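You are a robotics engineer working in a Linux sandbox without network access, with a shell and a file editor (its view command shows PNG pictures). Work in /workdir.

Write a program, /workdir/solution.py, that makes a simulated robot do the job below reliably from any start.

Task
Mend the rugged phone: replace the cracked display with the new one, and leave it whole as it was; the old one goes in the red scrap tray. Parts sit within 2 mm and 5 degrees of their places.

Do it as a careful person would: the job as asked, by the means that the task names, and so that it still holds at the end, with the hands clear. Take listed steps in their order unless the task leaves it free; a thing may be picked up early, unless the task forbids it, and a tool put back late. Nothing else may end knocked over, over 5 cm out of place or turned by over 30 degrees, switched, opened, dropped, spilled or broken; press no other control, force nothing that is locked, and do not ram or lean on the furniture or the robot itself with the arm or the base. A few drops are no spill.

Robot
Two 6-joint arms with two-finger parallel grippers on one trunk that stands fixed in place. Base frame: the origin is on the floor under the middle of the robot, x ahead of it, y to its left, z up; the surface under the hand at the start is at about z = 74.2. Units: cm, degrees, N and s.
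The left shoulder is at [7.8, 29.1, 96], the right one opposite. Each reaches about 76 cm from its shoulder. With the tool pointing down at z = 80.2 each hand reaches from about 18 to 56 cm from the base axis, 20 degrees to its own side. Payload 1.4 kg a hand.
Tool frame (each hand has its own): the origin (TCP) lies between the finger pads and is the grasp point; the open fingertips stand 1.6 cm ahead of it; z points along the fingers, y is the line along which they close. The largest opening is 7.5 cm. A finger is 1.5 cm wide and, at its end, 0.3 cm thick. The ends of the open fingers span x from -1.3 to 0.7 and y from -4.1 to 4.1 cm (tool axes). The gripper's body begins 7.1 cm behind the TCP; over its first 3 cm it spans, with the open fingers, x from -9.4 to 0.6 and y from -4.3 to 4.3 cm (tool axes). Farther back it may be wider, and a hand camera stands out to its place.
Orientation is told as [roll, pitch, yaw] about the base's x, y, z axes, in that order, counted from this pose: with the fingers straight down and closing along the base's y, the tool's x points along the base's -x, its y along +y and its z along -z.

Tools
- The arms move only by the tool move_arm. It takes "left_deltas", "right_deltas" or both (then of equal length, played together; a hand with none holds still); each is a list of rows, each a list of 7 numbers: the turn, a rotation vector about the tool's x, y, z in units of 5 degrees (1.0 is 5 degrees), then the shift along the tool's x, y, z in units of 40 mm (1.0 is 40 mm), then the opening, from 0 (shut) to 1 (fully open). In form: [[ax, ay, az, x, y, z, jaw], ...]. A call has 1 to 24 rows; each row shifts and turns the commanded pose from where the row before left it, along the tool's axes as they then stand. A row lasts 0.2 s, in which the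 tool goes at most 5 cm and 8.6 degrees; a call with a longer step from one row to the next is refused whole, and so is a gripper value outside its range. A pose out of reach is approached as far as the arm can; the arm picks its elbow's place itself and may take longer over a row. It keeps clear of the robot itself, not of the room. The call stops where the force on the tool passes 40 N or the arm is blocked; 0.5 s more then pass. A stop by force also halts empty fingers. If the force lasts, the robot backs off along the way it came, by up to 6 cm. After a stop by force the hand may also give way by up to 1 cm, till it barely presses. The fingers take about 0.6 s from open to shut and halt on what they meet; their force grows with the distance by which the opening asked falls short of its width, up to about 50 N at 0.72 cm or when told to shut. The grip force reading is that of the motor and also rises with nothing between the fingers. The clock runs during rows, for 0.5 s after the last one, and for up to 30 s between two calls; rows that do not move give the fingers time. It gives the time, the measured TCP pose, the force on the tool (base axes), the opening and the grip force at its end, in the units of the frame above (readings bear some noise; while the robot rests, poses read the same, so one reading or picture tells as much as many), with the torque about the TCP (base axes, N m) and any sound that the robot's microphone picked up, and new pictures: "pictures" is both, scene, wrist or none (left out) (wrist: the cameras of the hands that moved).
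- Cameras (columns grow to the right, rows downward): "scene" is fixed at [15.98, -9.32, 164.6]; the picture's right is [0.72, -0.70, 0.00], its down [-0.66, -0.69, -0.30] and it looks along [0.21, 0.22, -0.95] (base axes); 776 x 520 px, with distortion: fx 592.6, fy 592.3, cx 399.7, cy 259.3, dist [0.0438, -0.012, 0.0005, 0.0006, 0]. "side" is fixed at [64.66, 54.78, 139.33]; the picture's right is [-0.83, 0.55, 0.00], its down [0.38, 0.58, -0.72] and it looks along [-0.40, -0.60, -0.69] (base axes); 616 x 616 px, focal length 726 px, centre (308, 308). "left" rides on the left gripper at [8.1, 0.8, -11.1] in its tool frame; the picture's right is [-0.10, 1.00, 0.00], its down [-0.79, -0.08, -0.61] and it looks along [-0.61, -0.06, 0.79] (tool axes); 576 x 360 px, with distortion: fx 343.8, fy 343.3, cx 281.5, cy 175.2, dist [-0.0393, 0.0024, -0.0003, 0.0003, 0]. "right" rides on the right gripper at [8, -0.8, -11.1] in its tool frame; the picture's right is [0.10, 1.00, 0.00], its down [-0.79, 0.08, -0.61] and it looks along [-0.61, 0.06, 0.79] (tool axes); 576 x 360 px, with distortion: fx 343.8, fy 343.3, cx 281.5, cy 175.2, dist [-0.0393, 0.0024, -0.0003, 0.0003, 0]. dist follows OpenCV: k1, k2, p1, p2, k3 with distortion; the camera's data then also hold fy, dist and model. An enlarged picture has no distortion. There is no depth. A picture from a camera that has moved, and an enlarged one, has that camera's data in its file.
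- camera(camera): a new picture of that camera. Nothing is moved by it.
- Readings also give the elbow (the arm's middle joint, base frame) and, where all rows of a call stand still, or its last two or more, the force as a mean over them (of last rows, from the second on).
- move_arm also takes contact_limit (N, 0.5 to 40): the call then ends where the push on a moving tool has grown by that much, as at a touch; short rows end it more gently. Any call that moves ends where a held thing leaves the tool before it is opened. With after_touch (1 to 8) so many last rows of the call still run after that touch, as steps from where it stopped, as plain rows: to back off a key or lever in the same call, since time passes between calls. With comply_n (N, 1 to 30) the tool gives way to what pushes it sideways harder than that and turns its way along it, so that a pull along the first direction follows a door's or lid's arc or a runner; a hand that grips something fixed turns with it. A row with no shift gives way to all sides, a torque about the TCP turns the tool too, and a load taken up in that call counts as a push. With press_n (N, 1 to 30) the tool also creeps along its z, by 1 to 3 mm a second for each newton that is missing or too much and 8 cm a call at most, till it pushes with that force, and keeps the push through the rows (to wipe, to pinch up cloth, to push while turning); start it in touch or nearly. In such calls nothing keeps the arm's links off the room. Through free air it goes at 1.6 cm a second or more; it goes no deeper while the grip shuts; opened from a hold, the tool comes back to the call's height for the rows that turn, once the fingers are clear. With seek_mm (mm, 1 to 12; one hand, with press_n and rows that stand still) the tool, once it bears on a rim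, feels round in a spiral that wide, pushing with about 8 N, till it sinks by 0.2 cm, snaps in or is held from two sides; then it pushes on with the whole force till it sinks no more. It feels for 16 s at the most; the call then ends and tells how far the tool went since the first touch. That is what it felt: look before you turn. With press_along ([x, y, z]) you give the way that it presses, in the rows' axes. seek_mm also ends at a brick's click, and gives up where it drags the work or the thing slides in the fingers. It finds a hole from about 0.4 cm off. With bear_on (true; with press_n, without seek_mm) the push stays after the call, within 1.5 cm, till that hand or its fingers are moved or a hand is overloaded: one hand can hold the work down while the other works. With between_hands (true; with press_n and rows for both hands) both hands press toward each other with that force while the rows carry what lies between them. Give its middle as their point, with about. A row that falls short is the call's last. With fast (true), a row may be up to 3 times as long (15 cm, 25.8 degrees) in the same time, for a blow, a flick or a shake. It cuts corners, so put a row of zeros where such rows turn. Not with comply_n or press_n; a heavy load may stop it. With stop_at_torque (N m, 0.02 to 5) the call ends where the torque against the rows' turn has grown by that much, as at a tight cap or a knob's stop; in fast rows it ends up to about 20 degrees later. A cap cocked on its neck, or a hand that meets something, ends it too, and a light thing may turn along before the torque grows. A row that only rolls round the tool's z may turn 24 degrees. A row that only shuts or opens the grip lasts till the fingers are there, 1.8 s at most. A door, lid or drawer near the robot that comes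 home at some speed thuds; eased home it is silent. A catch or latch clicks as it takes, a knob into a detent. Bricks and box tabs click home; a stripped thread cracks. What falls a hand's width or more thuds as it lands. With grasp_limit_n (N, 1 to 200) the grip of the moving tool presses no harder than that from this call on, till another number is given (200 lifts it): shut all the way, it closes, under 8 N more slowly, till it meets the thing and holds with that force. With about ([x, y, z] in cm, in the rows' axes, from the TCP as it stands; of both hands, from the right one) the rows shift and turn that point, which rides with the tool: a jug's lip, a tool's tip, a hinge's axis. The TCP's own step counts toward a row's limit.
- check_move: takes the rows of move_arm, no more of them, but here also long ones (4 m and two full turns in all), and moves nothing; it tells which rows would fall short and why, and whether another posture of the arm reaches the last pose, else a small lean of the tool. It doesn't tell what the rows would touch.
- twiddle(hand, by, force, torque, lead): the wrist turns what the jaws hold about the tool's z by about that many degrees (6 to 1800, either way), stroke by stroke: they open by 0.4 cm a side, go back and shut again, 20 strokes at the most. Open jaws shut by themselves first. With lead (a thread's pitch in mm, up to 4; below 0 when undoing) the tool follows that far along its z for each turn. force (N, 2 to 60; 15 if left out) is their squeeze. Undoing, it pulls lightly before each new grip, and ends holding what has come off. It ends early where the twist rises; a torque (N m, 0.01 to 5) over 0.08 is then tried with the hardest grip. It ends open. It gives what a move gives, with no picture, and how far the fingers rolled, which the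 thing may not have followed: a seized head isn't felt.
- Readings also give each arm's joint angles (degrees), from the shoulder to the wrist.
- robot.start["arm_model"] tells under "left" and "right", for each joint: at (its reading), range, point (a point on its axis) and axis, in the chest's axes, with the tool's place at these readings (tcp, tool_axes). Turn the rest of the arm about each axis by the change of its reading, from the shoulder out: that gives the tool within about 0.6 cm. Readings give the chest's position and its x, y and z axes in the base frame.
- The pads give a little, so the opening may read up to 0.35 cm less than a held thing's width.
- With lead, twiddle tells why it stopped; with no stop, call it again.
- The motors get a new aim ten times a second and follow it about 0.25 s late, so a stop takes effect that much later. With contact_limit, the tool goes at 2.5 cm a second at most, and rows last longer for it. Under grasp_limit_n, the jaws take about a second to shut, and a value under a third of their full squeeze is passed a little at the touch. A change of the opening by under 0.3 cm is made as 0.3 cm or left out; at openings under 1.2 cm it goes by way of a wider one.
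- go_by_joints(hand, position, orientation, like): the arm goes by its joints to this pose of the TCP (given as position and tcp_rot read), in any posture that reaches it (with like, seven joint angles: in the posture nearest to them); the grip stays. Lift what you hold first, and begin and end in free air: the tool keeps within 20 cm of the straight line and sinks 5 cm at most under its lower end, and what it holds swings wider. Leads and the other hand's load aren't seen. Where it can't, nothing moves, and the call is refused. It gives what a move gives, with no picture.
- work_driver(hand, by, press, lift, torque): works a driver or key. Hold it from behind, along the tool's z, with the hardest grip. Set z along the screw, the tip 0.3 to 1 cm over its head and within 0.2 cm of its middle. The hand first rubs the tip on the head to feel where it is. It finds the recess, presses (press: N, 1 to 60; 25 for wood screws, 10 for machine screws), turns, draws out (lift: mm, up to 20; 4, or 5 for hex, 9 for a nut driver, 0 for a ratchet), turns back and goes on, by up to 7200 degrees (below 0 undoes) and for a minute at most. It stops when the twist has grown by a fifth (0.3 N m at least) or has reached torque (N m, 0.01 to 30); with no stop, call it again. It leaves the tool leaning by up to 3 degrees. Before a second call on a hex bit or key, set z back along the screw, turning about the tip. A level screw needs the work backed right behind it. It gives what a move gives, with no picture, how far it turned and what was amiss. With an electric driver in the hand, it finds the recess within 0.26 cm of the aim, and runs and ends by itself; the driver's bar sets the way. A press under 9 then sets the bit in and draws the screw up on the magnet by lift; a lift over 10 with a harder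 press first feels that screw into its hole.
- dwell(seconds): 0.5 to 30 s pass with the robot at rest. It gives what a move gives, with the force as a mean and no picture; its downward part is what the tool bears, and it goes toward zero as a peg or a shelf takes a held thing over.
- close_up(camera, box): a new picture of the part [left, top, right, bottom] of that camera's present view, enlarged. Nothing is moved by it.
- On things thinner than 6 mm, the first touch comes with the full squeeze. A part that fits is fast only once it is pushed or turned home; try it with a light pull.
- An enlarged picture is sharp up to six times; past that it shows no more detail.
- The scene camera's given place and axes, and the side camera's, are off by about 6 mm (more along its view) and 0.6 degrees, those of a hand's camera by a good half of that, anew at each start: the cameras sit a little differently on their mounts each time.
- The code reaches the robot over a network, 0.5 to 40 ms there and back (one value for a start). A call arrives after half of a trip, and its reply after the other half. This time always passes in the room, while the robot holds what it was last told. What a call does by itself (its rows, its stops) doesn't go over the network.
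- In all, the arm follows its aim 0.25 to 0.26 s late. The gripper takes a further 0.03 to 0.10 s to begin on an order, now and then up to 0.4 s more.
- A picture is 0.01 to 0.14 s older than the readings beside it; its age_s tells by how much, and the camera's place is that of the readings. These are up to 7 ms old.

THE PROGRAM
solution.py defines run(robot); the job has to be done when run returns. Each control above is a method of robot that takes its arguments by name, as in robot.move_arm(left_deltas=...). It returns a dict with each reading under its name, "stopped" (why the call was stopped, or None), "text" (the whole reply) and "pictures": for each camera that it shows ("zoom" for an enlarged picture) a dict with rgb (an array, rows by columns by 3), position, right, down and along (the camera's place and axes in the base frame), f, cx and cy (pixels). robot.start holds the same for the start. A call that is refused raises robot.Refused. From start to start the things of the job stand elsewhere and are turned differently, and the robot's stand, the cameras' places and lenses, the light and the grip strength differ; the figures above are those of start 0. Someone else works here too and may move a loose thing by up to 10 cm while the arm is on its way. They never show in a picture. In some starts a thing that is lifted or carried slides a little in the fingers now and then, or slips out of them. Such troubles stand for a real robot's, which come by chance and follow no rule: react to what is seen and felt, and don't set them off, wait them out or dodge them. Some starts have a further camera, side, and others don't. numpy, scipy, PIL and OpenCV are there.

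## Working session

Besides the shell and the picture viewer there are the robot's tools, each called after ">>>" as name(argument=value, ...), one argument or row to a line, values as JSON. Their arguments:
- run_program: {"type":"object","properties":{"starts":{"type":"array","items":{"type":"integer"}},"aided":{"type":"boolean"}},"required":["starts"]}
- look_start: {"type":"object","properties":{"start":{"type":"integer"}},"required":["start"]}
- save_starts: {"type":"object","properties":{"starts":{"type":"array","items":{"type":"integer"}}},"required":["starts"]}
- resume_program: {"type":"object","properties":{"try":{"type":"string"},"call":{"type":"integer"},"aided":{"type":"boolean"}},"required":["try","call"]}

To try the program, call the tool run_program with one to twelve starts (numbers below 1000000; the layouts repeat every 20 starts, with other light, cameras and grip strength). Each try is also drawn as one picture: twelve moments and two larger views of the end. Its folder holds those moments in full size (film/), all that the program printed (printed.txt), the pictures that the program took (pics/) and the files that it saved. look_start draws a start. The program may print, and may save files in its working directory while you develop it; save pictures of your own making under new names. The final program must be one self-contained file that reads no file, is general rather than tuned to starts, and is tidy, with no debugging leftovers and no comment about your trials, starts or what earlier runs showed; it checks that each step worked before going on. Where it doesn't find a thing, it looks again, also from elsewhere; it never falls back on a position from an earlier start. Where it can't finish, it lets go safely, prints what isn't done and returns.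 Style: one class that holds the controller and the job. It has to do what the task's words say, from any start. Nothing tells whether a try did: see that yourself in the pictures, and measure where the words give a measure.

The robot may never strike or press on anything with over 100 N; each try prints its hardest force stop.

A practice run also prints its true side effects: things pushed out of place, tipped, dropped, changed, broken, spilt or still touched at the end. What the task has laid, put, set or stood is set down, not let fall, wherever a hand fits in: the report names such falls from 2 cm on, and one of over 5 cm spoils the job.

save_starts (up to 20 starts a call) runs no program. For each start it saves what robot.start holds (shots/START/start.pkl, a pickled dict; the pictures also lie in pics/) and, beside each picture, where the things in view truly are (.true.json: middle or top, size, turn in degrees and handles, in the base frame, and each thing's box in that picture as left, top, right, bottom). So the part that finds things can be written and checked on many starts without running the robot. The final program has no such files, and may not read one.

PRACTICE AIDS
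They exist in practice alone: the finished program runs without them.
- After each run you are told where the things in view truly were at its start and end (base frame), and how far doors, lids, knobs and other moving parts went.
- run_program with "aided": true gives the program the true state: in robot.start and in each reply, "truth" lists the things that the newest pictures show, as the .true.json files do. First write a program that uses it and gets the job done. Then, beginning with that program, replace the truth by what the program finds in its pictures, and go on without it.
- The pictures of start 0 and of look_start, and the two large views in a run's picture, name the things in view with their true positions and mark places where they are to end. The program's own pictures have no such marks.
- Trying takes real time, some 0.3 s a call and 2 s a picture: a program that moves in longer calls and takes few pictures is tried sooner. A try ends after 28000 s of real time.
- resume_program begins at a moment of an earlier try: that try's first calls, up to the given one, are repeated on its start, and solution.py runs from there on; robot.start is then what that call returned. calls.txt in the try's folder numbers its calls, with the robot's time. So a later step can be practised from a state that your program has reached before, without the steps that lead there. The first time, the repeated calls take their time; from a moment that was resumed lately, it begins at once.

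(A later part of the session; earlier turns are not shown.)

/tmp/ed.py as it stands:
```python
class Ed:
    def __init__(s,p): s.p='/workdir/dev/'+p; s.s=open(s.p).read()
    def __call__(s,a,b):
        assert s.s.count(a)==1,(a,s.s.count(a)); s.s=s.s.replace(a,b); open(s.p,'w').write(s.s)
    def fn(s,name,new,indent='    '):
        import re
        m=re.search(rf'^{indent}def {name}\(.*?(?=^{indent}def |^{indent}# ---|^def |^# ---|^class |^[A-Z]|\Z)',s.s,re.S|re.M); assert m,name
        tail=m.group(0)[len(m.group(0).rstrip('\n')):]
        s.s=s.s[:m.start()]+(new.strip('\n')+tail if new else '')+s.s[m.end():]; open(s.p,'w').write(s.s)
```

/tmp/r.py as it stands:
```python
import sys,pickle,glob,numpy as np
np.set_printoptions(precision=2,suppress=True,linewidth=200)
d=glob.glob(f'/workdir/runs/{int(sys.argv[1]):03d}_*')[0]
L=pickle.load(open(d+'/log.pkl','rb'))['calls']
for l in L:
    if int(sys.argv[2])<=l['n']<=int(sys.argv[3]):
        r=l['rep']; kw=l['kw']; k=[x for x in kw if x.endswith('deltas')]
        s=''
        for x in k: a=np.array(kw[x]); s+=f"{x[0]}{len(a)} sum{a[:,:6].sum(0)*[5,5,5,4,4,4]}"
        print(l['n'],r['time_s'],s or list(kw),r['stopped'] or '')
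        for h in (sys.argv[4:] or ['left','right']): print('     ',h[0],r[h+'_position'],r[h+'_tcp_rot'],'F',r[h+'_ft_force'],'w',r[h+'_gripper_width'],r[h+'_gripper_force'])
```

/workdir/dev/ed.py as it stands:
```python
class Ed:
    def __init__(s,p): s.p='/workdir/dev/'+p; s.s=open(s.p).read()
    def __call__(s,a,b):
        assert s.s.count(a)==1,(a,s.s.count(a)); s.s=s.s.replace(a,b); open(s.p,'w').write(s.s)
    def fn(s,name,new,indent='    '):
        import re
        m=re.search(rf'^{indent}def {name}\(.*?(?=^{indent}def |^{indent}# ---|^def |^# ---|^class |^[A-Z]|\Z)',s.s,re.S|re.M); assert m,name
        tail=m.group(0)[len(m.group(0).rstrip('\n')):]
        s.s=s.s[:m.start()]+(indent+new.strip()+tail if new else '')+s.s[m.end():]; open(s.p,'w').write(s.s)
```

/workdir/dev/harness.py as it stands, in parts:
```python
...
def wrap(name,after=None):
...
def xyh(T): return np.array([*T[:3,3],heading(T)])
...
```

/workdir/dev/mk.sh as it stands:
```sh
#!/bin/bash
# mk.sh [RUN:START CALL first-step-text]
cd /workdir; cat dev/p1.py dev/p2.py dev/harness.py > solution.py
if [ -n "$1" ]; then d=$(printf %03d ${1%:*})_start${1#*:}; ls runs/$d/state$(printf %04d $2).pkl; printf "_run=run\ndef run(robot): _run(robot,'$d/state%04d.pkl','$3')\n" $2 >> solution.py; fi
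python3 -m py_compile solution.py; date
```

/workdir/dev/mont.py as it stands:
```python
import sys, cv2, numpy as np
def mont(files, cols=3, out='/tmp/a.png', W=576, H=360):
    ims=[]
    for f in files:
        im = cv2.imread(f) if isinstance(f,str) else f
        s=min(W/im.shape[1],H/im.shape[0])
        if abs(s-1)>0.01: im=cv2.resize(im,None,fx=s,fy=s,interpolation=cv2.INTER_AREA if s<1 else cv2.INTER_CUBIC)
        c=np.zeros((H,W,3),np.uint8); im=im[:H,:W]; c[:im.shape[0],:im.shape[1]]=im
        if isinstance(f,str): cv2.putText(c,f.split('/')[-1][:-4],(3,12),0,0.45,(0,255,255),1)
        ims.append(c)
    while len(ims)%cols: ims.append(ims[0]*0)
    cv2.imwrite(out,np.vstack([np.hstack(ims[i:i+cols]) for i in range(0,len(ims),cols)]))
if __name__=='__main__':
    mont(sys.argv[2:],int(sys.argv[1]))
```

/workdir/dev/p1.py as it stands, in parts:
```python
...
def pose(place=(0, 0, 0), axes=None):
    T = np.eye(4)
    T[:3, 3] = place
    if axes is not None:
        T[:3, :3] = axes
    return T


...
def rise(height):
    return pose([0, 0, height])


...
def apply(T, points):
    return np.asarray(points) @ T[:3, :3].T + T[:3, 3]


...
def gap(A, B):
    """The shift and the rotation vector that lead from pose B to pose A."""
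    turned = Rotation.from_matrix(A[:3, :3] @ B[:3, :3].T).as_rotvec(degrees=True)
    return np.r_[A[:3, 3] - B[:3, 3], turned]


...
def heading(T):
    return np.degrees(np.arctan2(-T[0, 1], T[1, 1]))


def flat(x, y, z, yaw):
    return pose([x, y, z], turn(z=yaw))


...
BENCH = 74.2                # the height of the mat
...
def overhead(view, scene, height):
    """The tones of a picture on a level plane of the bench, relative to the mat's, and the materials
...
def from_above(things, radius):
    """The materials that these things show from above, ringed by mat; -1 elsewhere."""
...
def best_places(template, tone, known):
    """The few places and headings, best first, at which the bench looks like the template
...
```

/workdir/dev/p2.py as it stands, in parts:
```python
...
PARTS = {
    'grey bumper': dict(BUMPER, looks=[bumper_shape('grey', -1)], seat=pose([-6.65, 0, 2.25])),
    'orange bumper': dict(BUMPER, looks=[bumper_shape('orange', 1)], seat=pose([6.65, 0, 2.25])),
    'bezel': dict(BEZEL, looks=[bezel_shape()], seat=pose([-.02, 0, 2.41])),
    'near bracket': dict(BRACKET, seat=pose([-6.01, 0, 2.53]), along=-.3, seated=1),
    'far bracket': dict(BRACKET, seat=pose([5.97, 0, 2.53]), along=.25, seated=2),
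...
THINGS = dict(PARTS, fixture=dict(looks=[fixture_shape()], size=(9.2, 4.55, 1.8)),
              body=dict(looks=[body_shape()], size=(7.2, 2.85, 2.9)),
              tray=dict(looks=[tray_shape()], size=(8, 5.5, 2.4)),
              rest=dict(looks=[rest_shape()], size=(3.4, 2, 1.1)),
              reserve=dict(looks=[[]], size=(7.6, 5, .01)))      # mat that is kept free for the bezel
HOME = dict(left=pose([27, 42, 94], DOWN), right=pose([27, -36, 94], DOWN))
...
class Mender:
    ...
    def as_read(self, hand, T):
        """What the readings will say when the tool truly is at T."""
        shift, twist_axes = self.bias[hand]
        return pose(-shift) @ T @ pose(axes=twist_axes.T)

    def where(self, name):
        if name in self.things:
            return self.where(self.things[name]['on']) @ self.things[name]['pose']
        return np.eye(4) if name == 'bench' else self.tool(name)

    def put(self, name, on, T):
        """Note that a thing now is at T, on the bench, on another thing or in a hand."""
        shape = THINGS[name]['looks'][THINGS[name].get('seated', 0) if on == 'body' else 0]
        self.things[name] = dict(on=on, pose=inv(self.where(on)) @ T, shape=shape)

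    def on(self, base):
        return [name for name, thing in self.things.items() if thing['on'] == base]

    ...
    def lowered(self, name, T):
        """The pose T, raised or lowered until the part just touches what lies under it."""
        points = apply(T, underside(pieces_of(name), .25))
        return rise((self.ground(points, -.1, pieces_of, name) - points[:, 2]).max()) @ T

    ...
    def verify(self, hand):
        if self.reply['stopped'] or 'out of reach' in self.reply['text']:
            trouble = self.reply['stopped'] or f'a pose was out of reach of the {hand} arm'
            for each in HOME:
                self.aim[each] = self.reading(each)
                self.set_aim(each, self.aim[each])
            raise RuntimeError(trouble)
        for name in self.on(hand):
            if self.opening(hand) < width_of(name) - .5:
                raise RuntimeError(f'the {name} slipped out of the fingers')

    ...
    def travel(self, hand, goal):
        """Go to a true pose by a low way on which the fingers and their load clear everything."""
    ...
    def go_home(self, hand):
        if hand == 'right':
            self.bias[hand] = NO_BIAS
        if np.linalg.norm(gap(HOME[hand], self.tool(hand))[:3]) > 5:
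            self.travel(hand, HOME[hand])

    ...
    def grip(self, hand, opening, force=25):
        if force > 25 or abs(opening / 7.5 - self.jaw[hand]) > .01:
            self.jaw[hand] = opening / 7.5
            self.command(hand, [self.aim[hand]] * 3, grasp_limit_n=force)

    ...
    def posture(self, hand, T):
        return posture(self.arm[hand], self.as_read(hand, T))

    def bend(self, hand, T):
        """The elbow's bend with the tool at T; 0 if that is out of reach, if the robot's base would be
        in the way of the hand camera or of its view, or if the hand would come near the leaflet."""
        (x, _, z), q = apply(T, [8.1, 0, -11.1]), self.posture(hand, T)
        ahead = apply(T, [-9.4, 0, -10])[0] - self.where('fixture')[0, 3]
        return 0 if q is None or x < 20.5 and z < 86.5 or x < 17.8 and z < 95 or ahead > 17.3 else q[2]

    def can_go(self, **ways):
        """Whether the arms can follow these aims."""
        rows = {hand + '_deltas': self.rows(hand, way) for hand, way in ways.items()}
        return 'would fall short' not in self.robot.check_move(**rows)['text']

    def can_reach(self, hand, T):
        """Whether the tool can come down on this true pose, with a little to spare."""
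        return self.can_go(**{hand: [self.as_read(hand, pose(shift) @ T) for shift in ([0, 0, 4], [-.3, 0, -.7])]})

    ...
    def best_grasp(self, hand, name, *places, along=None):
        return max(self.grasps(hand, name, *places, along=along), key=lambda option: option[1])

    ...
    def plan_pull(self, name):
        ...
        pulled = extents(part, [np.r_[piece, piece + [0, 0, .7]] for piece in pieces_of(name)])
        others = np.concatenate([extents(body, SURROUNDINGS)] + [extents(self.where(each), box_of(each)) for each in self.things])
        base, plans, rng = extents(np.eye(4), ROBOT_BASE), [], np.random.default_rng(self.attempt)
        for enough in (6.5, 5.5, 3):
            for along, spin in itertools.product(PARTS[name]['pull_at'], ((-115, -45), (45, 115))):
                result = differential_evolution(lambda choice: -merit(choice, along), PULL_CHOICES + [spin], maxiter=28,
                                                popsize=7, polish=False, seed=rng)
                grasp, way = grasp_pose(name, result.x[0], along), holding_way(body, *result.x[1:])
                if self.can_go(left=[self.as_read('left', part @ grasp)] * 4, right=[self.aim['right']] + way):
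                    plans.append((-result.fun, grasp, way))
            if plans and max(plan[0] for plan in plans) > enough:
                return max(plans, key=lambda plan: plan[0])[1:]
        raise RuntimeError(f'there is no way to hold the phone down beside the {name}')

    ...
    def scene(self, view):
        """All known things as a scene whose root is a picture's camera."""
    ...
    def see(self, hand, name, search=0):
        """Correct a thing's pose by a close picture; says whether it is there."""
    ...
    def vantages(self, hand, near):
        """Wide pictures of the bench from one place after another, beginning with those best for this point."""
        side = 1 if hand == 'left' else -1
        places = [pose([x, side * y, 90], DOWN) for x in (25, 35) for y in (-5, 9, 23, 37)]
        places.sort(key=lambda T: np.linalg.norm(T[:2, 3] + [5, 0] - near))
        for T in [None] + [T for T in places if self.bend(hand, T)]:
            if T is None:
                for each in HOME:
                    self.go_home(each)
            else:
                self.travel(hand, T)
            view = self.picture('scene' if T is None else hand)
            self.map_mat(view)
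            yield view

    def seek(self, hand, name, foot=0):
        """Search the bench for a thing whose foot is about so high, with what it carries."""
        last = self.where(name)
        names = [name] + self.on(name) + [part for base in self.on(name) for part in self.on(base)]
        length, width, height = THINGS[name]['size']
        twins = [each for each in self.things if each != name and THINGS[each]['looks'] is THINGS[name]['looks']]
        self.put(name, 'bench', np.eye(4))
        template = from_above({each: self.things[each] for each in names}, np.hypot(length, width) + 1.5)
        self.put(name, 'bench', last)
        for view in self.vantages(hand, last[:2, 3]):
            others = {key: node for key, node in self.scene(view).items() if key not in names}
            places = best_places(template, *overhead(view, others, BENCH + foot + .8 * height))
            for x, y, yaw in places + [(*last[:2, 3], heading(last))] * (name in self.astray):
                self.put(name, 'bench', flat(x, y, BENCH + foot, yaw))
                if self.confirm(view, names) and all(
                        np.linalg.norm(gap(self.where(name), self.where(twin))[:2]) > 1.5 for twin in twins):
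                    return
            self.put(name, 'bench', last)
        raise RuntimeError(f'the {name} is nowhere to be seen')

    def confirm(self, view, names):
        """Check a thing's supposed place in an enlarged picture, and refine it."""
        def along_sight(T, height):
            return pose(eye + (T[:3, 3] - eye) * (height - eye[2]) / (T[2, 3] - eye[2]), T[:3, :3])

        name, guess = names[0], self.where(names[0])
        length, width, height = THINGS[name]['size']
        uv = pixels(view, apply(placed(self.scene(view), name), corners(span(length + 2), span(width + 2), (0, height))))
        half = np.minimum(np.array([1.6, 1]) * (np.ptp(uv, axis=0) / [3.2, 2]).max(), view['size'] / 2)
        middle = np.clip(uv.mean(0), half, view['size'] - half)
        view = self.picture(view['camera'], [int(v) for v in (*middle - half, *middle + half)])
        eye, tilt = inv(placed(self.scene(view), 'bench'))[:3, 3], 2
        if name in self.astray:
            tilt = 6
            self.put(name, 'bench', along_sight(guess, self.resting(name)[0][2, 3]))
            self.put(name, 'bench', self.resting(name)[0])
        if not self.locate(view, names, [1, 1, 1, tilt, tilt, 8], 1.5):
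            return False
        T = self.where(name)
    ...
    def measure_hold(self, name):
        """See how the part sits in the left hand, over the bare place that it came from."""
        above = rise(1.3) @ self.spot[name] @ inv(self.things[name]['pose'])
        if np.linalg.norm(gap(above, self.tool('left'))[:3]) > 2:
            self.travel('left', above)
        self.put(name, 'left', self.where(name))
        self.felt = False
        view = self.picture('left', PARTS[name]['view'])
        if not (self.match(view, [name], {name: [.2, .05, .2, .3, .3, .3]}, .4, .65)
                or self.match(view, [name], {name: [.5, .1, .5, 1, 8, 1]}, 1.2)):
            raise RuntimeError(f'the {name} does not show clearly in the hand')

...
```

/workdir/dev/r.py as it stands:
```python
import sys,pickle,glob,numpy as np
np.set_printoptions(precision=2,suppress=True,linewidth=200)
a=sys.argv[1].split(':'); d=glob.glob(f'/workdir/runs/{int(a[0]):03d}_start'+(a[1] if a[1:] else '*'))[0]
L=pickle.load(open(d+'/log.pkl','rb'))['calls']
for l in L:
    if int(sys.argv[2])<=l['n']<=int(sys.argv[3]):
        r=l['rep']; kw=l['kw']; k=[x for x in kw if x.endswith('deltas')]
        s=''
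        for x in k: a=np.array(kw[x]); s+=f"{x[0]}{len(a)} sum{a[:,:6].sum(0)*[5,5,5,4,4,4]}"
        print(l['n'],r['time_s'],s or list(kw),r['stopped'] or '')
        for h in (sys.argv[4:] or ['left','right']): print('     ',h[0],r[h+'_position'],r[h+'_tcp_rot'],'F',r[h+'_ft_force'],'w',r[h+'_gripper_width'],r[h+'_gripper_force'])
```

```bash
cd /workdir; echo == 129; grep -v " see " runs/064_start129/dev.txt | awk -F'[][]' '$2>=274 && $2<=480' | cut -c1-190; echo == 122;  grep -B7 -A8 "TROUBLE in see_phone the phone does not look as expected to the left" runs/064_start122/dev.txt | cut -c1-190; grep -B5 -A3 "TROUBLE in see_phone the phone does not look as expected to the right" runs/064_start122/dev.txt | cut -c1-190; grep -B7 -A3 "TROUBLE in measure" runs/064_start122/dev.txt | cut -c1-190
```

```text
== 129
[274]   lay cracked display [38.02 -8.68 74.86  0.7 ] -> [38.08 -8.66 75.24  0.36]
[274] =====  new display t=416
[289]   grasp new display w=4.9 lean 0 held [-0.05  0.   -0.03  0.01  0.68  0.  ]
[291]   measure_hold new display [-2.99  0.01  1.9 ]
[300]   align new display (0, 0.4) -> [-0.01  0.44]
[301]   lower new display [-0.16  0.52 -0.17  0.76 -0.3  -0.19]
[302]   feel new display [-0.05  0.48  0.13  0.59 -0.08 -0.18] hold [-2.93  0.02  1.77] TRUE [37.9, 15.0, 76.9] [76.6, 77.2] t2
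[308]   align new display [0.06 0.  ] -> [ 0.06 -0.02]
[309]   lower new display [-0.08  0.05 -0.04 -0.41  0.15  0.33]
[310]   sits new display False [-0.01 -0.    0.1  -0.49 -0.14  0.28] [0.] TRUE [38.0, 14.5, 76.9] [76.6, 77.1] t1
[321]   align new display [0.06 0.  ] -> [ 0.07 -0.01]
[322]   lower new display [-0.11  0.09 -0.16 -0.07  0.29  0.01]
[323]   sits new display False [ 0.01  0.    0.11 -0.08 -0.04 -0.42] [0.] TRUE [38.1, 14.5, 76.9] [76.6, 77.2] t1
[329]   align new display (0, 0.4) -> [0.11 0.34]
[330]   lower new display [-0.05  0.41 -0.2  -0.12 -0.3   0.1 ]
[331]   feel new display [-0.04  0.36  0.13 -0.16 -0.46  0.43] hold [-2.95  0.01  1.61] TRUE [38.0, 14.9, 76.9] [76.6, 77.2] t1
[340]   align new display [0.1 0. ] -> [ 0.1  -0.04]
[341]   lower new display [ 0.05 -0.03 -0.01 -0.6   0.47  0.3 ]
[342]   sits new display False [ 0.04 -0.01  0.09 -0.65  0.49  0.1 ] [0.01] TRUE [38.1, 14.5, 76.9] [76.6, 77.2] t1
[353]   align new display [0.02 0.  ] -> [ 0.07 -0.01]
[354]   lower new display [-0.02  0.07 -0.01 -0.49  0.14 -0.25]
[355]   sits new display False [-0.01  0.02  0.1  -0.49  0.02 -0.27] [0.01] TRUE [38.0, 14.5, 76.9] [76.6, 77.3] t1
[360]   align new display [ 0.06 -0.04] -> [ 0.14 -0.03]
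[361]   lower new display [ 0.06  0.04 -0.01  0.02  0.04  0.13]
[362]   sits new display False [ 0.18  0.03  0.15  0.03 -0.18  0.07] [0.01] TRUE [38.2, 14.5, 77.1] [76.6, 77.5] t2
[365]   align new display [0.06 0.04] -> [0.03 0.09]
[366]   lower new display [-0.03  0.13  0.01  0.05  0.12 -0.09]
[367]   sits new display False [ 0.03  0.08  0.09 -0.03 -0.07 -0.12] [0.01] TRUE [38.0, 14.6, 76.9] [76.6, 77.3] t1
[370]   align new display [0.15 0.  ] -> [ 0.22 -0.  ]
[371]   lower new display [ 0.27 -0.01  0.09 -0.04 -0.31  0.01]
[372]   sits new display False [ 0.3  -0.01  0.15 -0.09 -0.39 -0.21] [0.01] TRUE [38.3, 14.5, 77.1] [76.6, 77.6] t2
[375]   align new display [-0.03  0.  ] -> [-0.06 -0.03]
[376]   lower new display [-0.06 -0.07  0.04 -0.38  0.1   0.38]
[377]   sits new display False [ 0.08 -0.16  0.22 -0.56  0.    0.44] [0.01] TRUE [38.1, 14.4, 77.1] [76.7, 77.5] t2
[377] TROUBLE in fit the new display does not go into its seat
[391]   lay new display [ 35.95  28.27  75.4  -26.11] -> [ 35.63  28.44  75.45 -25.89]
[406]   grasp new display w=4.9 lean -0 held [-0.1   0.   -0.04  0.54  0.41 -0.  ]
[408]   measure_hold new display [-2.86  0.01  1.91]
[416]   align new display (0, 0.4) -> [0.13 0.35]
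[417]   lower new display [-0.08  0.44 -0.12  0.43 -0.2  -0.05]
[418]   feel new display [-0.05  0.41  0.13  0.37 -0.25  0.01] hold [-2.83  0.02  1.85] TRUE [38.0, 14.9, 76.9] [76.7, 77.2] t1
[438]   align new display [0.06 0.  ] -> [0.11 0.02]
[439]   lower new display [-0.01  0.07 -0.13 -0.27  0.14 -0.02]
[440]   sits new display True [ 0.04  0.03  0.02 -0.31 -0.05 -0.08] [0.] TRUE [38.1, 14.5, 76.9] [76.6, 77.1] t0
[448]   align new display (0, 0.4) -> [0.02 0.43]
[449]   lower new display [-0.05  0.47 -0.09  0.9  -0.41  0.02]
[450]   feel new display [-0.02  0.43  0.13  0.81 -0.2  -0.01] hold [-2.84  0.02  1.81] TRUE [37.9, 15.0, 76.9] [76.7, 77.2] t1
[465]   align new display [0.06 0.  ] -> [ 0.03 -0.04]
[466]   lower new display [-0.06 -0.01  0.   -0.2   0.66  0.18]
[467]   sits new display False [-0.04 -0.05  0.08 -0.24  0.43  0.17] [0.] TRUE [38.0, 14.4, 76.9] [76.6, 77.1] t0
[471]   align new display [0.1 0. ] -> [0.11 0.02]
[472]   lower new display [-0.05  0.1  -0.11  0.23  0.44  0.03]
[473]   sits new display True [ 0.02  0.05  0.05  0.15  0.31 -0.  ] [0.] TRUE [38.1, 14.5, 76.9] [76.6, 77.1] t0
[477]   sits new display True [ 0.04  0.02 -0.    0.   -0.   -0.07] [] TRUE [38.1, 14.5, 76.8] [76.6, 77.1] t0
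[480]   sits new display True [ 0.03  0.03 -0.    0.   -0.   -0.11] [] TRUE [38.1, 14.5, 76.8] [76.6, 77.1] t0
[480] =====  far bracket t=577
== 122
[97]    see l fixture s0 0.89 slack[ 0.1  -0.05 -0.01  0.35 -0.21 -0.  ]
[97]    see l orange  s0 0.94
[99]   grasp orange bumper w=6.55 lean 15 held [-0.04  0.   -0.11 -0.53 -0.29 -0.  ]
[106]   hold_down tip [1.23 0.75 2.72] want [1.07 0.29 2.95] F [-0.2, -0.3, 9.2]
[107] HEARD pop
[113]    see l fixture s1 0.58 slack[-0.18 -0.41 -0.4  -1.07 -1.12  2.09]
[113]    see l fixture s2.8 0.59 slack[-0.16 -0.36 -0.41 -0.44 -1.35  1.92]
[113] TROUBLE in see_phone the phone does not look as expected to the left hand
[126]    see l orange  s1.3 0.98 orang[ 0.21 -0.02  0.09  0.01 -0.11 -0.22]
[126]   lay orange bumper [42.6  11.2  74.2   0.07] -> [42.61 11.3  74.29  0.12]
[126] =====  bezel t=198
[129] CHECK left hand would fall short: row 1, 2, 3, 4 (row 1: the arm can't take that pose from this posture; short by 3.0 cm and 0.0 degrees; no clear posture reaches the last pose from he
[130] CHECK left hand would fall short: row 1, 2, 3, 4 (row 1: the arm can't take that pose from this posture; short by 2.3 cm and 0.0 degrees; no clear posture reaches the last pose from he
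[131] CHECK right hand would fall short: row 3, 4 (row 3: the arm would meet the other arm; short by 7.1 cm and 0.0 degrees; another posture of the arm reaches the last pose)
[132] CHECK right hand would fall short: row 2, 3, 4 (row 2: joint 6 at its end (1 is at the shoulder); short by 3.3 cm and 11.0 degrees; no clear posture reaches the last pose from here)
[133] CHECK left hand would fall short: row 1, 2, 3, 4 (row 1: the arm can't take that pose from this posture; short by 3.2 cm and 0.0 degrees; no clear posture reaches the last pose from he
[140] CHECK right hand would fall short: row 2, 3, 4 (row 2: joint 4 at its end (1 is at the shoulder); short by 19.9 cm and 74.0 degrees; no clear posture reaches the last pose from here)
[140]   plan_pull bezel at -6.5 lean 31 hold 0.6 strength 13.0 q [ 29.  65.  55.  60.  48. -43.] apart 2.2
[142]    see r fixture s6 0.76 slack[-3.38 -1.4  -2.78  5.88 -7.25 -8.62]
[144]    see r fixture s1.2 0.03 slack[-0.06 -0.02  0.3   0.82  1.09  0.08]
[144]    see r fixture s3 0.16 slack[-0.02 -2.76 -0.08  1.44 -1.83 -1.65]
[144] TROUBLE in see_phone the phone does not look as expected to the right hand
[151] CHECK left hand would fall short: row 1, 2, 3, 4 (row 1: the arm can't take that pose from this posture; short by 3.2 cm and 0.0 degrees; no clear posture reaches the last pose from he
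[152] CHECK left hand would fall short: row 1, 2, 3, 4 (row 1: the arm can't take that pose from this posture; short by 3.2 cm and 0.0 degrees; no clear posture reaches the last pose from he
[153] CHECK right hand would fall short: row 3 (row 3: the arm would meet the other arm; short by 6.7 cm and 0.0 degrees; another posture of the arm reaches the last pose)
[600] =====  grey bumper t=780
[605]    see l grey bu s2 0.89 grey [-0.25 -0.08 -0.8   0.   -0.01  0.77]
[607]    see l grey bu s0.6 0.95 grey [-0.02 -0.05 -0.08  0.    0.   -0.17]
[617]    see l grey bu s0 0.97 grey [ 0.01 -0.01  0.14  0.   -0.   -0.  ]
[620]   grasp grey bumper w=6.34 lean 5 held [ 0.    0.   -0.    0.75 -0.17 -0.  ]
[622]    see l grey bu s0.4 0.53 grey [ 0.06 -0.    0.04 -0.02  0.    0.02]
[622]    see l grey bu s1.2 0.53 grey [ 0.06 -0.    0.03 -0.01  0.16  0.05]
[622] TROUBLE in measure_hold the grey bumper does not show clearly in the hand
[635]    see l grey bu s1.3 0.89 grey [ 0.11 -0.01 -0.48 -0.   -0.01  0.24]
[635]   lay grey bumper [30.6  15.4  74.2   0.07] -> [30.39 15.54 73.72  0.31]
[639]    see l grey bu s2 0.90 grey [-0.07  0.16 -0.18  0.01 -0.01 -0.01]
```

```bash
cd /workdir; rm -f /tmp/a.png; python3 dev/dv.py 64:122 1 2 142 144 113 622; python3 dev/r.py 64:122 140 146 right; awk -F'[][]' '$2>=153 && $2<=166' runs/064_start122/dev.txt | cut -c1-190
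```

```text
141 281.9 r14 sum[-40.82  -4.56 -65.18 -28.61   9.79  18.75] 
      r [49.4, -2.93, 86.72] [23.8, -34.7, 68.5] F [-11.1, -2.7, -2.9] w 0.08 0.2
143 286.9 r7 sum[ 7.65 -8.94 -9.6  -4.4  -0.14  4.58] 
      r [46.5, 1.74, 83.94] [23.6, -38.0, 69.1] F [6.8, 2.1, 0.1] w 0.08 0.1
145 291.3 r1 sum[ 0.58  1.2   0.17  0.69 -0.73  0.24] 
      r [46.37, 1.59, 83.75] [23.9, -37.7, 68.9] F [2.2, 1.3, -0.5] w 0.08 0.0
146 293.6 r9 sum[-1.75  0.08  1.63  1.12 -1.33 -8.69] 
      r [51.09, -4.4, 89.76] [19.7, -40.2, 70.9] F [-8.8, -2.5, -3.0] w 0.08 0.0
[153] CHECK right hand would fall short: row 3 (row 3: the arm would meet the other arm; short by 6.7 cm and 0.0 degrees; another posture of the arm reaches the last pose)
[154] CHECK right hand would fall short: row 2, 3, 4 (row 2: joint 4 at its end (1 is at the shoulder); short by 16.9 cm and 67.0 degrees; no clear posture reaches the last pose from here)
[155] CHECK left hand would fall short: row 1, 2, 3, 4 (row 1: the arm can't take that pose from this posture; short by 3.2 cm and 0.0 degrees; no clear posture reaches the last pose from he
[156] CHECK left hand would fall short: row 1, 2, 3, 4 (row 1: the arm can't take that pose from this posture; short by 2.4 cm and 0.0 degrees; no clear posture reaches the last pose from he
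[158] CHECK right hand would fall short: row 2, 3, 4 (row 2: joint 4 at its end (1 is at the shoulder); short by 18.1 cm and 72.0 degrees; no clear posture reaches the last pose from here)
[158]   plan_pull bezel at -6.5 lean 30 hold -0.2 strength 13.0 q [26. 60. 71. 44. 53. 30.] apart 1.4
[160]    see r fixture s6 0.66 slack[-1.42  0.46 -0.81 -1.19  0.61 -4.49]
[162]    see r fixture s1.2 0.77 slack[ 0.69  0.    0.43 -2.37 -4.58 -0.42]
```

View /tmp/a.png

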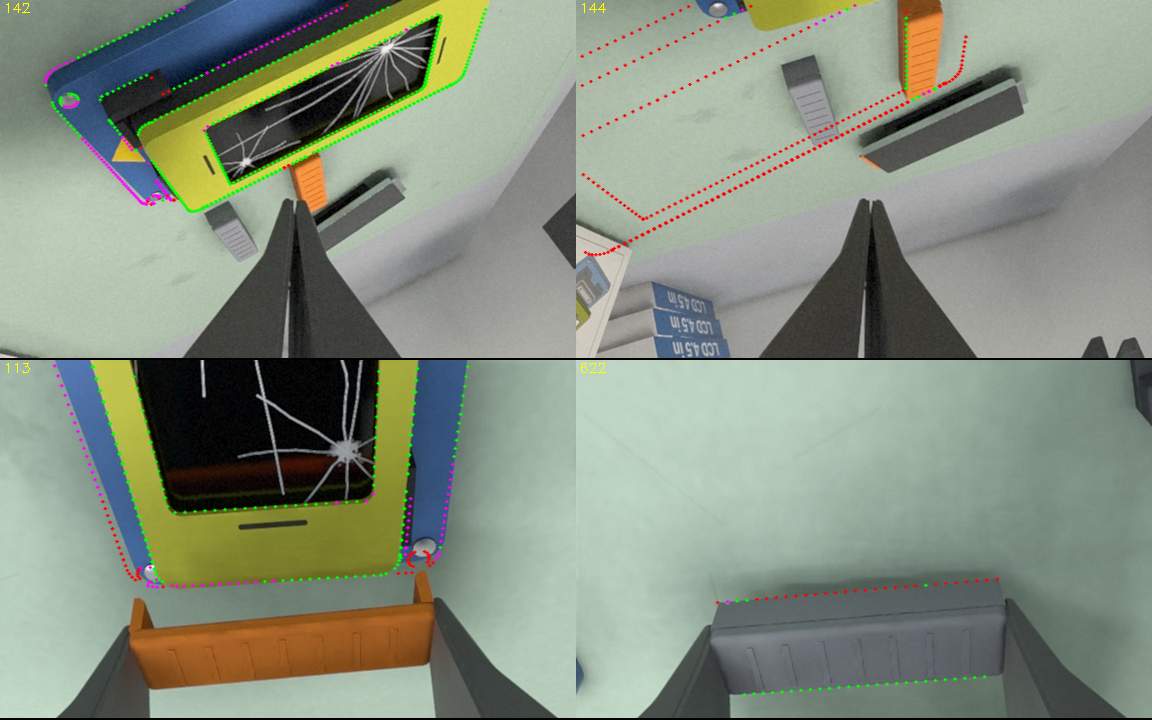

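```bash
cd /workdir; grep -E "see . (fixture|body)|=====|HEARD|hold_down" runs/064_start122/dev.txt | awk -F'[][]' '$2>=77 && $2<=245' | cut -c1-120; ls runs/064_start122/film; rm -f /tmp/a.png; cd runs/064_start122; python3 - <<'EOF'
import cv2,glob,numpy as np
fs=[f for f in sorted(glob.glob('v*.png')) if 88<=int(f[1:5])<=200]; print(fs)
EOF
```

```text
[77] =====  orange bumper t=121
[83]    see r fixture s6 0.77 slack[ 0.55  1.63 -1.42 -4.39  1.68 -3.87]
[85]    see r fixture s1.2 0.79 slack[ 0.28 -0.02 -0.17 -0.03  0.02  0.05]
[92]    see l fixture s2 0.95 slack[-0.3   0.06  0.36 -0.78  0.44  1.12]
[94]    see l fixture s0.6 0.95 slack[ 0.01  0.09  0.03 -0.2  -0.02 -0.19]
[97]    see l fixture s0 0.89 slack[ 0.1  -0.05 -0.01  0.35 -0.21 -0.  ]
[106]   hold_down tip [1.23 0.75 2.72] want [1.07 0.29 2.95] F [-0.2, -0.3, 9.2]
[107] HEARD pop
[113]    see l fixture s1 0.58 slack[-0.18 -0.41 -0.4  -1.07 -1.12  2.09]
[113]    see l fixture s2.8 0.59 slack[-0.16 -0.36 -0.41 -0.44 -1.35  1.92]
[126] =====  bezel t=198
[142]    see r fixture s6 0.76 slack[-3.38 -1.4  -2.78  5.88 -7.25 -8.62]
[144]    see r fixture s1.2 0.03 slack[-0.06 -0.02  0.3   0.82  1.09  0.08]
[144]    see r fixture s3 0.16 slack[-0.02 -2.76 -0.08  1.44 -1.83 -1.65]
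[160]    see r fixture s6 0.66 slack[-1.42  0.46 -0.81 -1.19  0.61 -4.49]
[162]    see r fixture s1.2 0.77 slack[ 0.69  0.    0.43 -2.37 -4.58 -0.42]
[170]    see l fixture s2 0.65 slack[ 0.14  0.14 -0.41  1.19 -0.21  0.79]
[172]    see l fixture s0.6 0.62 slack[-0.14  0.05 -0.02 -0.3  -0.2  -0.28]
[179]    see l fixture s0 0.63 slack[ 0.06 -0.   -0.01 -0.03  0.05 -0.23]
[187]   hold_down tip [-0.58  1.1   2.78] want [-0.26  1.    2.95] F [4.1, -0.7, 11.8]
[189]    see l fixture s0.6 0.90 slack[-0.05 -0.21  0.06 -0.52 -0.01 -1.31]
[189]    see l body s0 0.82
[196]    see l fixture s1 0.89 slack[ 0.04 -0.03  0.    0.17  0.11  0.02]
[207] =====  near bracket t=426
[213]    see l fixture s2 0.95 slack[ 0.04  0.12  0.56 -0.09  0.14  1.58] near [-0.    0.    0.04  0.02 -0.01 -0.32]
[215]    see l fixture s0.6 0.95 slack[ 0.08 -0.07  0.06  0.05 -0.07  0.16] near [ 0.03 -0.01  0.   -0.01 -0.01  0.  ]
[220]    see l fixture s0 0.96 slack[-0.02 -0.02 -0.14  0.04 -0.03  0.02] near [ 0.02 -0.01 -0.02 -0.01 -0.   -0.02]
[241] =====  far bracket t=458
00_0s.png
01_24s.png
02_61s.png
03_87s.png
04_132s.png
05_184s.png
06_275s.png
07_395s.png
08_544s.png
09_638s.png
10_748s.png
11_853s.png
['v0092.png', 'v0094.png', 'v0097.png', 'v0113.png', 'v0119.png', 'v0126.png', 'v0142.png', 'v0144.png', 'v0160.png', 'v0162.png', 'v0170.png', 'v0172.png', 'v0179.png', 'v0189.png', 'v0196.png', 'v0200.png']
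```

```bash
cd /workdir; rm -f /tmp/a.png; python3 dev/dv.py 64:122 1 2 97 113 170 179 189 196
```

```text
(no output)
```

View /tmp/a.png

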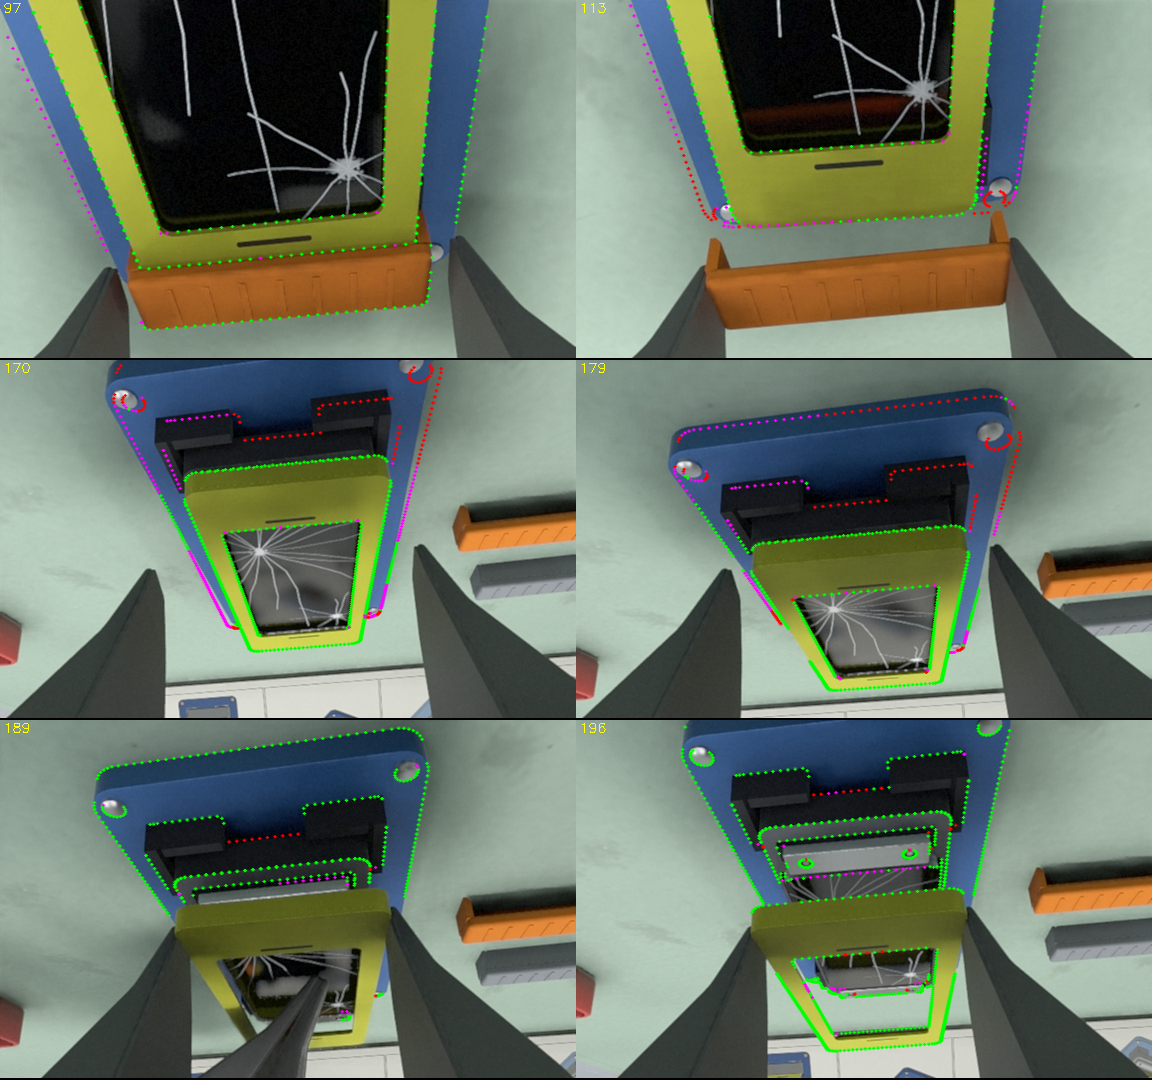

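```bash
cd /workdir/dev; cat > e49.py <<'EOF'
from ed import Ed
e=Ed('p2.py')
e("""        (x, _, z), q = apply(T, [8.1, 0, -11.1]), self.posture(hand, T)""",
  """        (x, _, z), q = apply(T, [8.1, 0, -11.1]) - self.bias[hand][0], self.posture(hand, T)""")
e("""                if self.can_go(left=[self.as_read('left', part @ grasp)] * 4, right=[self.aim['right']] + way):
""","""                if (self.can_reach('left', pose([-.4 * self.attempt, 0, 0]) @ part @ grasp)
                        and self.can_go(left=[self.as_read('left', part @ grasp)] * 4, right=[self.aim['right']] + way)):
""")
e("""            if T is None:
                for each in HOME:
                    self.go_home(each)
            else:
                self.travel(hand, T)
""","""            for each in HOME:
                if T is None or each != hand:
                    self.go_home(each)
            if T is not None:
                self.travel(hand, T)
""")
e.fn('seek','''
    def seek(self, hand, name, foot=0):
        """Search the bench for a thing whose foot is about so high, with what it carries.
        A stray part that is to go on the phone counts as found once the left hand has seen it from close by."""
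        def not_its_twin():
            return all(np.linalg.norm(gap(self.where(name), self.where(twin))[:2]) > 1.5 for twin in twins)

        last, wanted = self.where(name), name in self.astray and name != 'cracked display'
        names = [name] + self.on(name) + [part for base in self.on(name) for part in self.on(base)]
        length, width, height = THINGS[name]['size']
        twins = [each for each in self.things if each != name and THINGS[each]['looks'] is THINGS[name]['looks']]
        if wanted and self.inspect(name) > .75 and not_its_twin():
            return
        self.put(name, 'bench', np.eye(4))
        template = from_above({each: self.things[each] for each in names}, np.hypot(length, width) + 1.5)
        self.put(name, 'bench', last)
        for view in self.vantages(hand, last[:2, 3]):
            others = {key: node for key, node in self.scene(view).items() if key not in names}
            places = best_places(template, *overhead(view, others, BENCH + foot + .8 * height))
            for x, y, yaw in places + [(*last[:2, 3], heading(last))] * (name in self.astray):
                self.put(name, 'bench', flat(x, y, BENCH + foot, yaw))
                if self.confirm(view, names) and not_its_twin() and (not wanted or self.inspect(name)):
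                    return
            self.put(name, 'bench', last)
        raise RuntimeError(f'the {name} is nowhere to be seen')

    def inspect(self, name):
        """Look at a stray part from just above it, if the left hand can get there."""
        T = self.lowered(name, flat(*self.where(name)[:3, 3], heading(self.where(name))))
        grasp, merit = self.best_grasp('left', name, T)
        above = rise(PARTS[name]['size'][2] + 2.5) @ T @ grasp
        self.go_home('right')
        if not (merit and self.can_reach('left', above)):
            return 0
        self.grip('left', PARTS[name]['opening'])
        self.travel('left', above)
        return self.see('left', name, 2)
''')
e("""{name: [.5, .1, .5, 1, 8, 1]}, 1.2)):""","""{name: [.5, .1, .5, 1, 8, 1]}, 1.2, .6 - .04 * self.attempt)):""")
EOF
PYTHONPATH=. python3 e49.py; cd ..; cat >> dev/harness.py <<'EOF'
wrap('inspect',lambda m,r,n:f'{n} {r:.2f} {xyh(m.where(n))}')
EOF
dev/mk.sh 64:127 217 "take off the far"; echo "STOP=lambda step,a,m: a and a[0]=='cracked display'" >> solution.py; sed -n '/^def best_places/,/^def /p;/^def overhead/,/^def /p' dev/p1.py
```

```text
runs/064_start127/state0217.pkl
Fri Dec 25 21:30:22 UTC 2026
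def overhead(view, scene, height):
    """The tones of a picture on a level plane of the bench, relative to the mat's, and the materials
    that the scene would show there. What is out of the picture counts as hidden by a finger."""
    uv = pixels(view, apply(placed(scene, 'bench'), np.dstack([GRID, np.full(GRID.shape[:2], height)])))
    inside = ((uv > 3) & (uv < view['size'] - 4)).all(-1)
    known = np.full(inside.shape, FINGER)
    known[inside] = cast(view, scene, uv[inside])[1]
    known[grown(known == FINGER, .6)] = FINGER
    rgb = read_at(cv2.GaussianBlur(view['rgb'], (0, 0), .8), uv)
    tint = tones(rgb)[..., 1:]
    greenish = (known == MAT) & (np.linalg.norm(tint - TONE[MAT, 1:], axis=-1) < .2) & (rgb[..., 1] > 50)
    if greenish.sum() < 1000:
        return tones(rgb), np.full(inside.shape, FINGER)
    mat = greenish & (tint[..., 0] <= np.percentile(tint[greenish, 0], 20))
    for _ in range(3):
        mat = greenish & (np.linalg.norm(tint - np.median(tint[mat], axis=0), axis=-1) < .07)
    return tones(rgb * np.array(MATERIALS['mat'][0]) / np.median(rgb[mat], axis=0)), known


def resemblance(tone, material):
def best_places(template, tone, known):
    """The few places and headings, best first, at which the bench looks like the template
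    rather than like what is known to be there, and like what is known all around."""
    expected = np.max([grown(known == m, .2) * resemblance(tone, {MAT: SHADE, GLASS: BLACK}.get(m, m))
                       for m in np.unique(known)], axis=0)
    materials = [m for m in np.unique(template).astype(int) if m >= 0 and (template == m).sum() > 20]
    looks = {m: expected if m == MAT else resemblance(tone, m) * (1 - .8 * expected) for m in materials}
    looks = {m: np.where(known == FINGER, .3, look).astype(np.float32) for m, look in looks.items()}
    weight = {m: np.sqrt((template == m).sum()) for m in materials if m != MAT}
    middle, yaws, scores = (len(template) - 1) / 2, np.arange(-90, 90, 7.5), []
    for yaw in yaws:
        turned = cv2.warpAffine(template, cv2.getRotationMatrix2D((middle, middle), yaw, 1), template.shape,
                                flags=cv2.INTER_NEAREST, borderValue=-1)
        mean = {m: cv2.filter2D(looks[m], -1, (turned == m) / np.float32((turned == m).sum()),
                                borderType=cv2.BORDER_CONSTANT) for m in materials}
        scores.append(mean[MAT] ** 2 * sum(mean[m] * weight[m] for m in weight) / sum(weight.values()))
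    best, score = np.argmax(scores, 0), np.max(scores, 0)
    found = []
    while score.max() > .12 and len(found) < 4:
        cell = np.unravel_index(score.argmax(), score.shape)
        found.append((*GRID[cell], yaws[best[cell]]))
        score[np.linalg.norm(GRID - GRID[cell], axis=-1) < 1 + middle * CELL / 4] = 0
    return found
```

>>> resume_program(
  try="064_start127",
  call=217,
  aided=true,
)

```text
start 127: the program ran to its end; ended at 385 s after 43 calls; force stops 0; side effects: none; picture: runs/065_start127/film.png
truly, at the start (base frame, cm): rugged phone body middle [48.0, 4.5, 76.3], turned -90.0 degrees; new display middle [45.5, 20.0, 75.5], turned -59.0 degrees; phone bezel middle [48.0, 4.5, 77.0], turned -90.0 degrees; orange bumper middle [54.6, 4.5, 77.1], turned -90.0 degrees; grey bumper middle [41.3, 4.5, 77.1], turned -90.0 degrees; cracked display middle [48.0, 4.5, 76.8], turned -90.0 degrees; scrap top [48.0, -18.0, 74.6], turned -90.0 degrees; red scrap tray middle [48.0, -18.0, 75.4], turned -90.0 degrees
truly, at the end (base frame, cm): rugged phone body middle [48.0, 4.5, 76.3], turned -90.0 degrees; new display middle [45.5, 20.0, 75.5], turned -59.0 degrees; display bracket middle [50.5, 30.1, 74.4], turned -90.0 degrees; display bracket middle [34.6, 14.3, 74.4], turned -90.0 degrees; phone bezel middle [41.5, -6.3, 74.5], turned -90.0 degrees; orange bumper middle [54.6, 27.7, 74.9], turned -89.0 degrees; grey bumper middle [34.7, 25.0, 74.9], turned -89.0 degrees; cracked display middle [48.1, 4.5, 76.8], turned -90.0 degrees; scrap top [48.0, -18.0, 74.6], turned -90.0 degrees; screen rest middle [45.5, 20.0, 74.7], turned -62.0 degrees; purple cloth middle [46.9, -43.2, 75.5], its own corners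 [[50.0, -36.5, 74.2], [43.8, -41.9, 74.1], [41.2, -53.6, 74.1], [57.6, -42.1, 74.1]], 25% lying open; red scrap tray middle [48.0, -18.0, 75.4], turned -90.0 degrees; leaflet middle [72.8, 1.9, 87.5], turned -104.0 degrees; stock carton middle [82.1, 51.9, 81.5], turned -87.0 degrees; stock carton middle [82.3, 52.2, 78.5], turned -89.0 degrees; stock carton middle [82.5, 52.5, 75.5], turned -92.0 degrees
217 far bracket ok ; calls 260 t 384.7
```

```bash
cd /workdir; dev/mk.sh; echo "DROP.update(on=True, seed=1)" >> solution.py; python3 -m py_compile solution.py && echo ok
```

```text
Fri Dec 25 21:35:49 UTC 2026
ok
```

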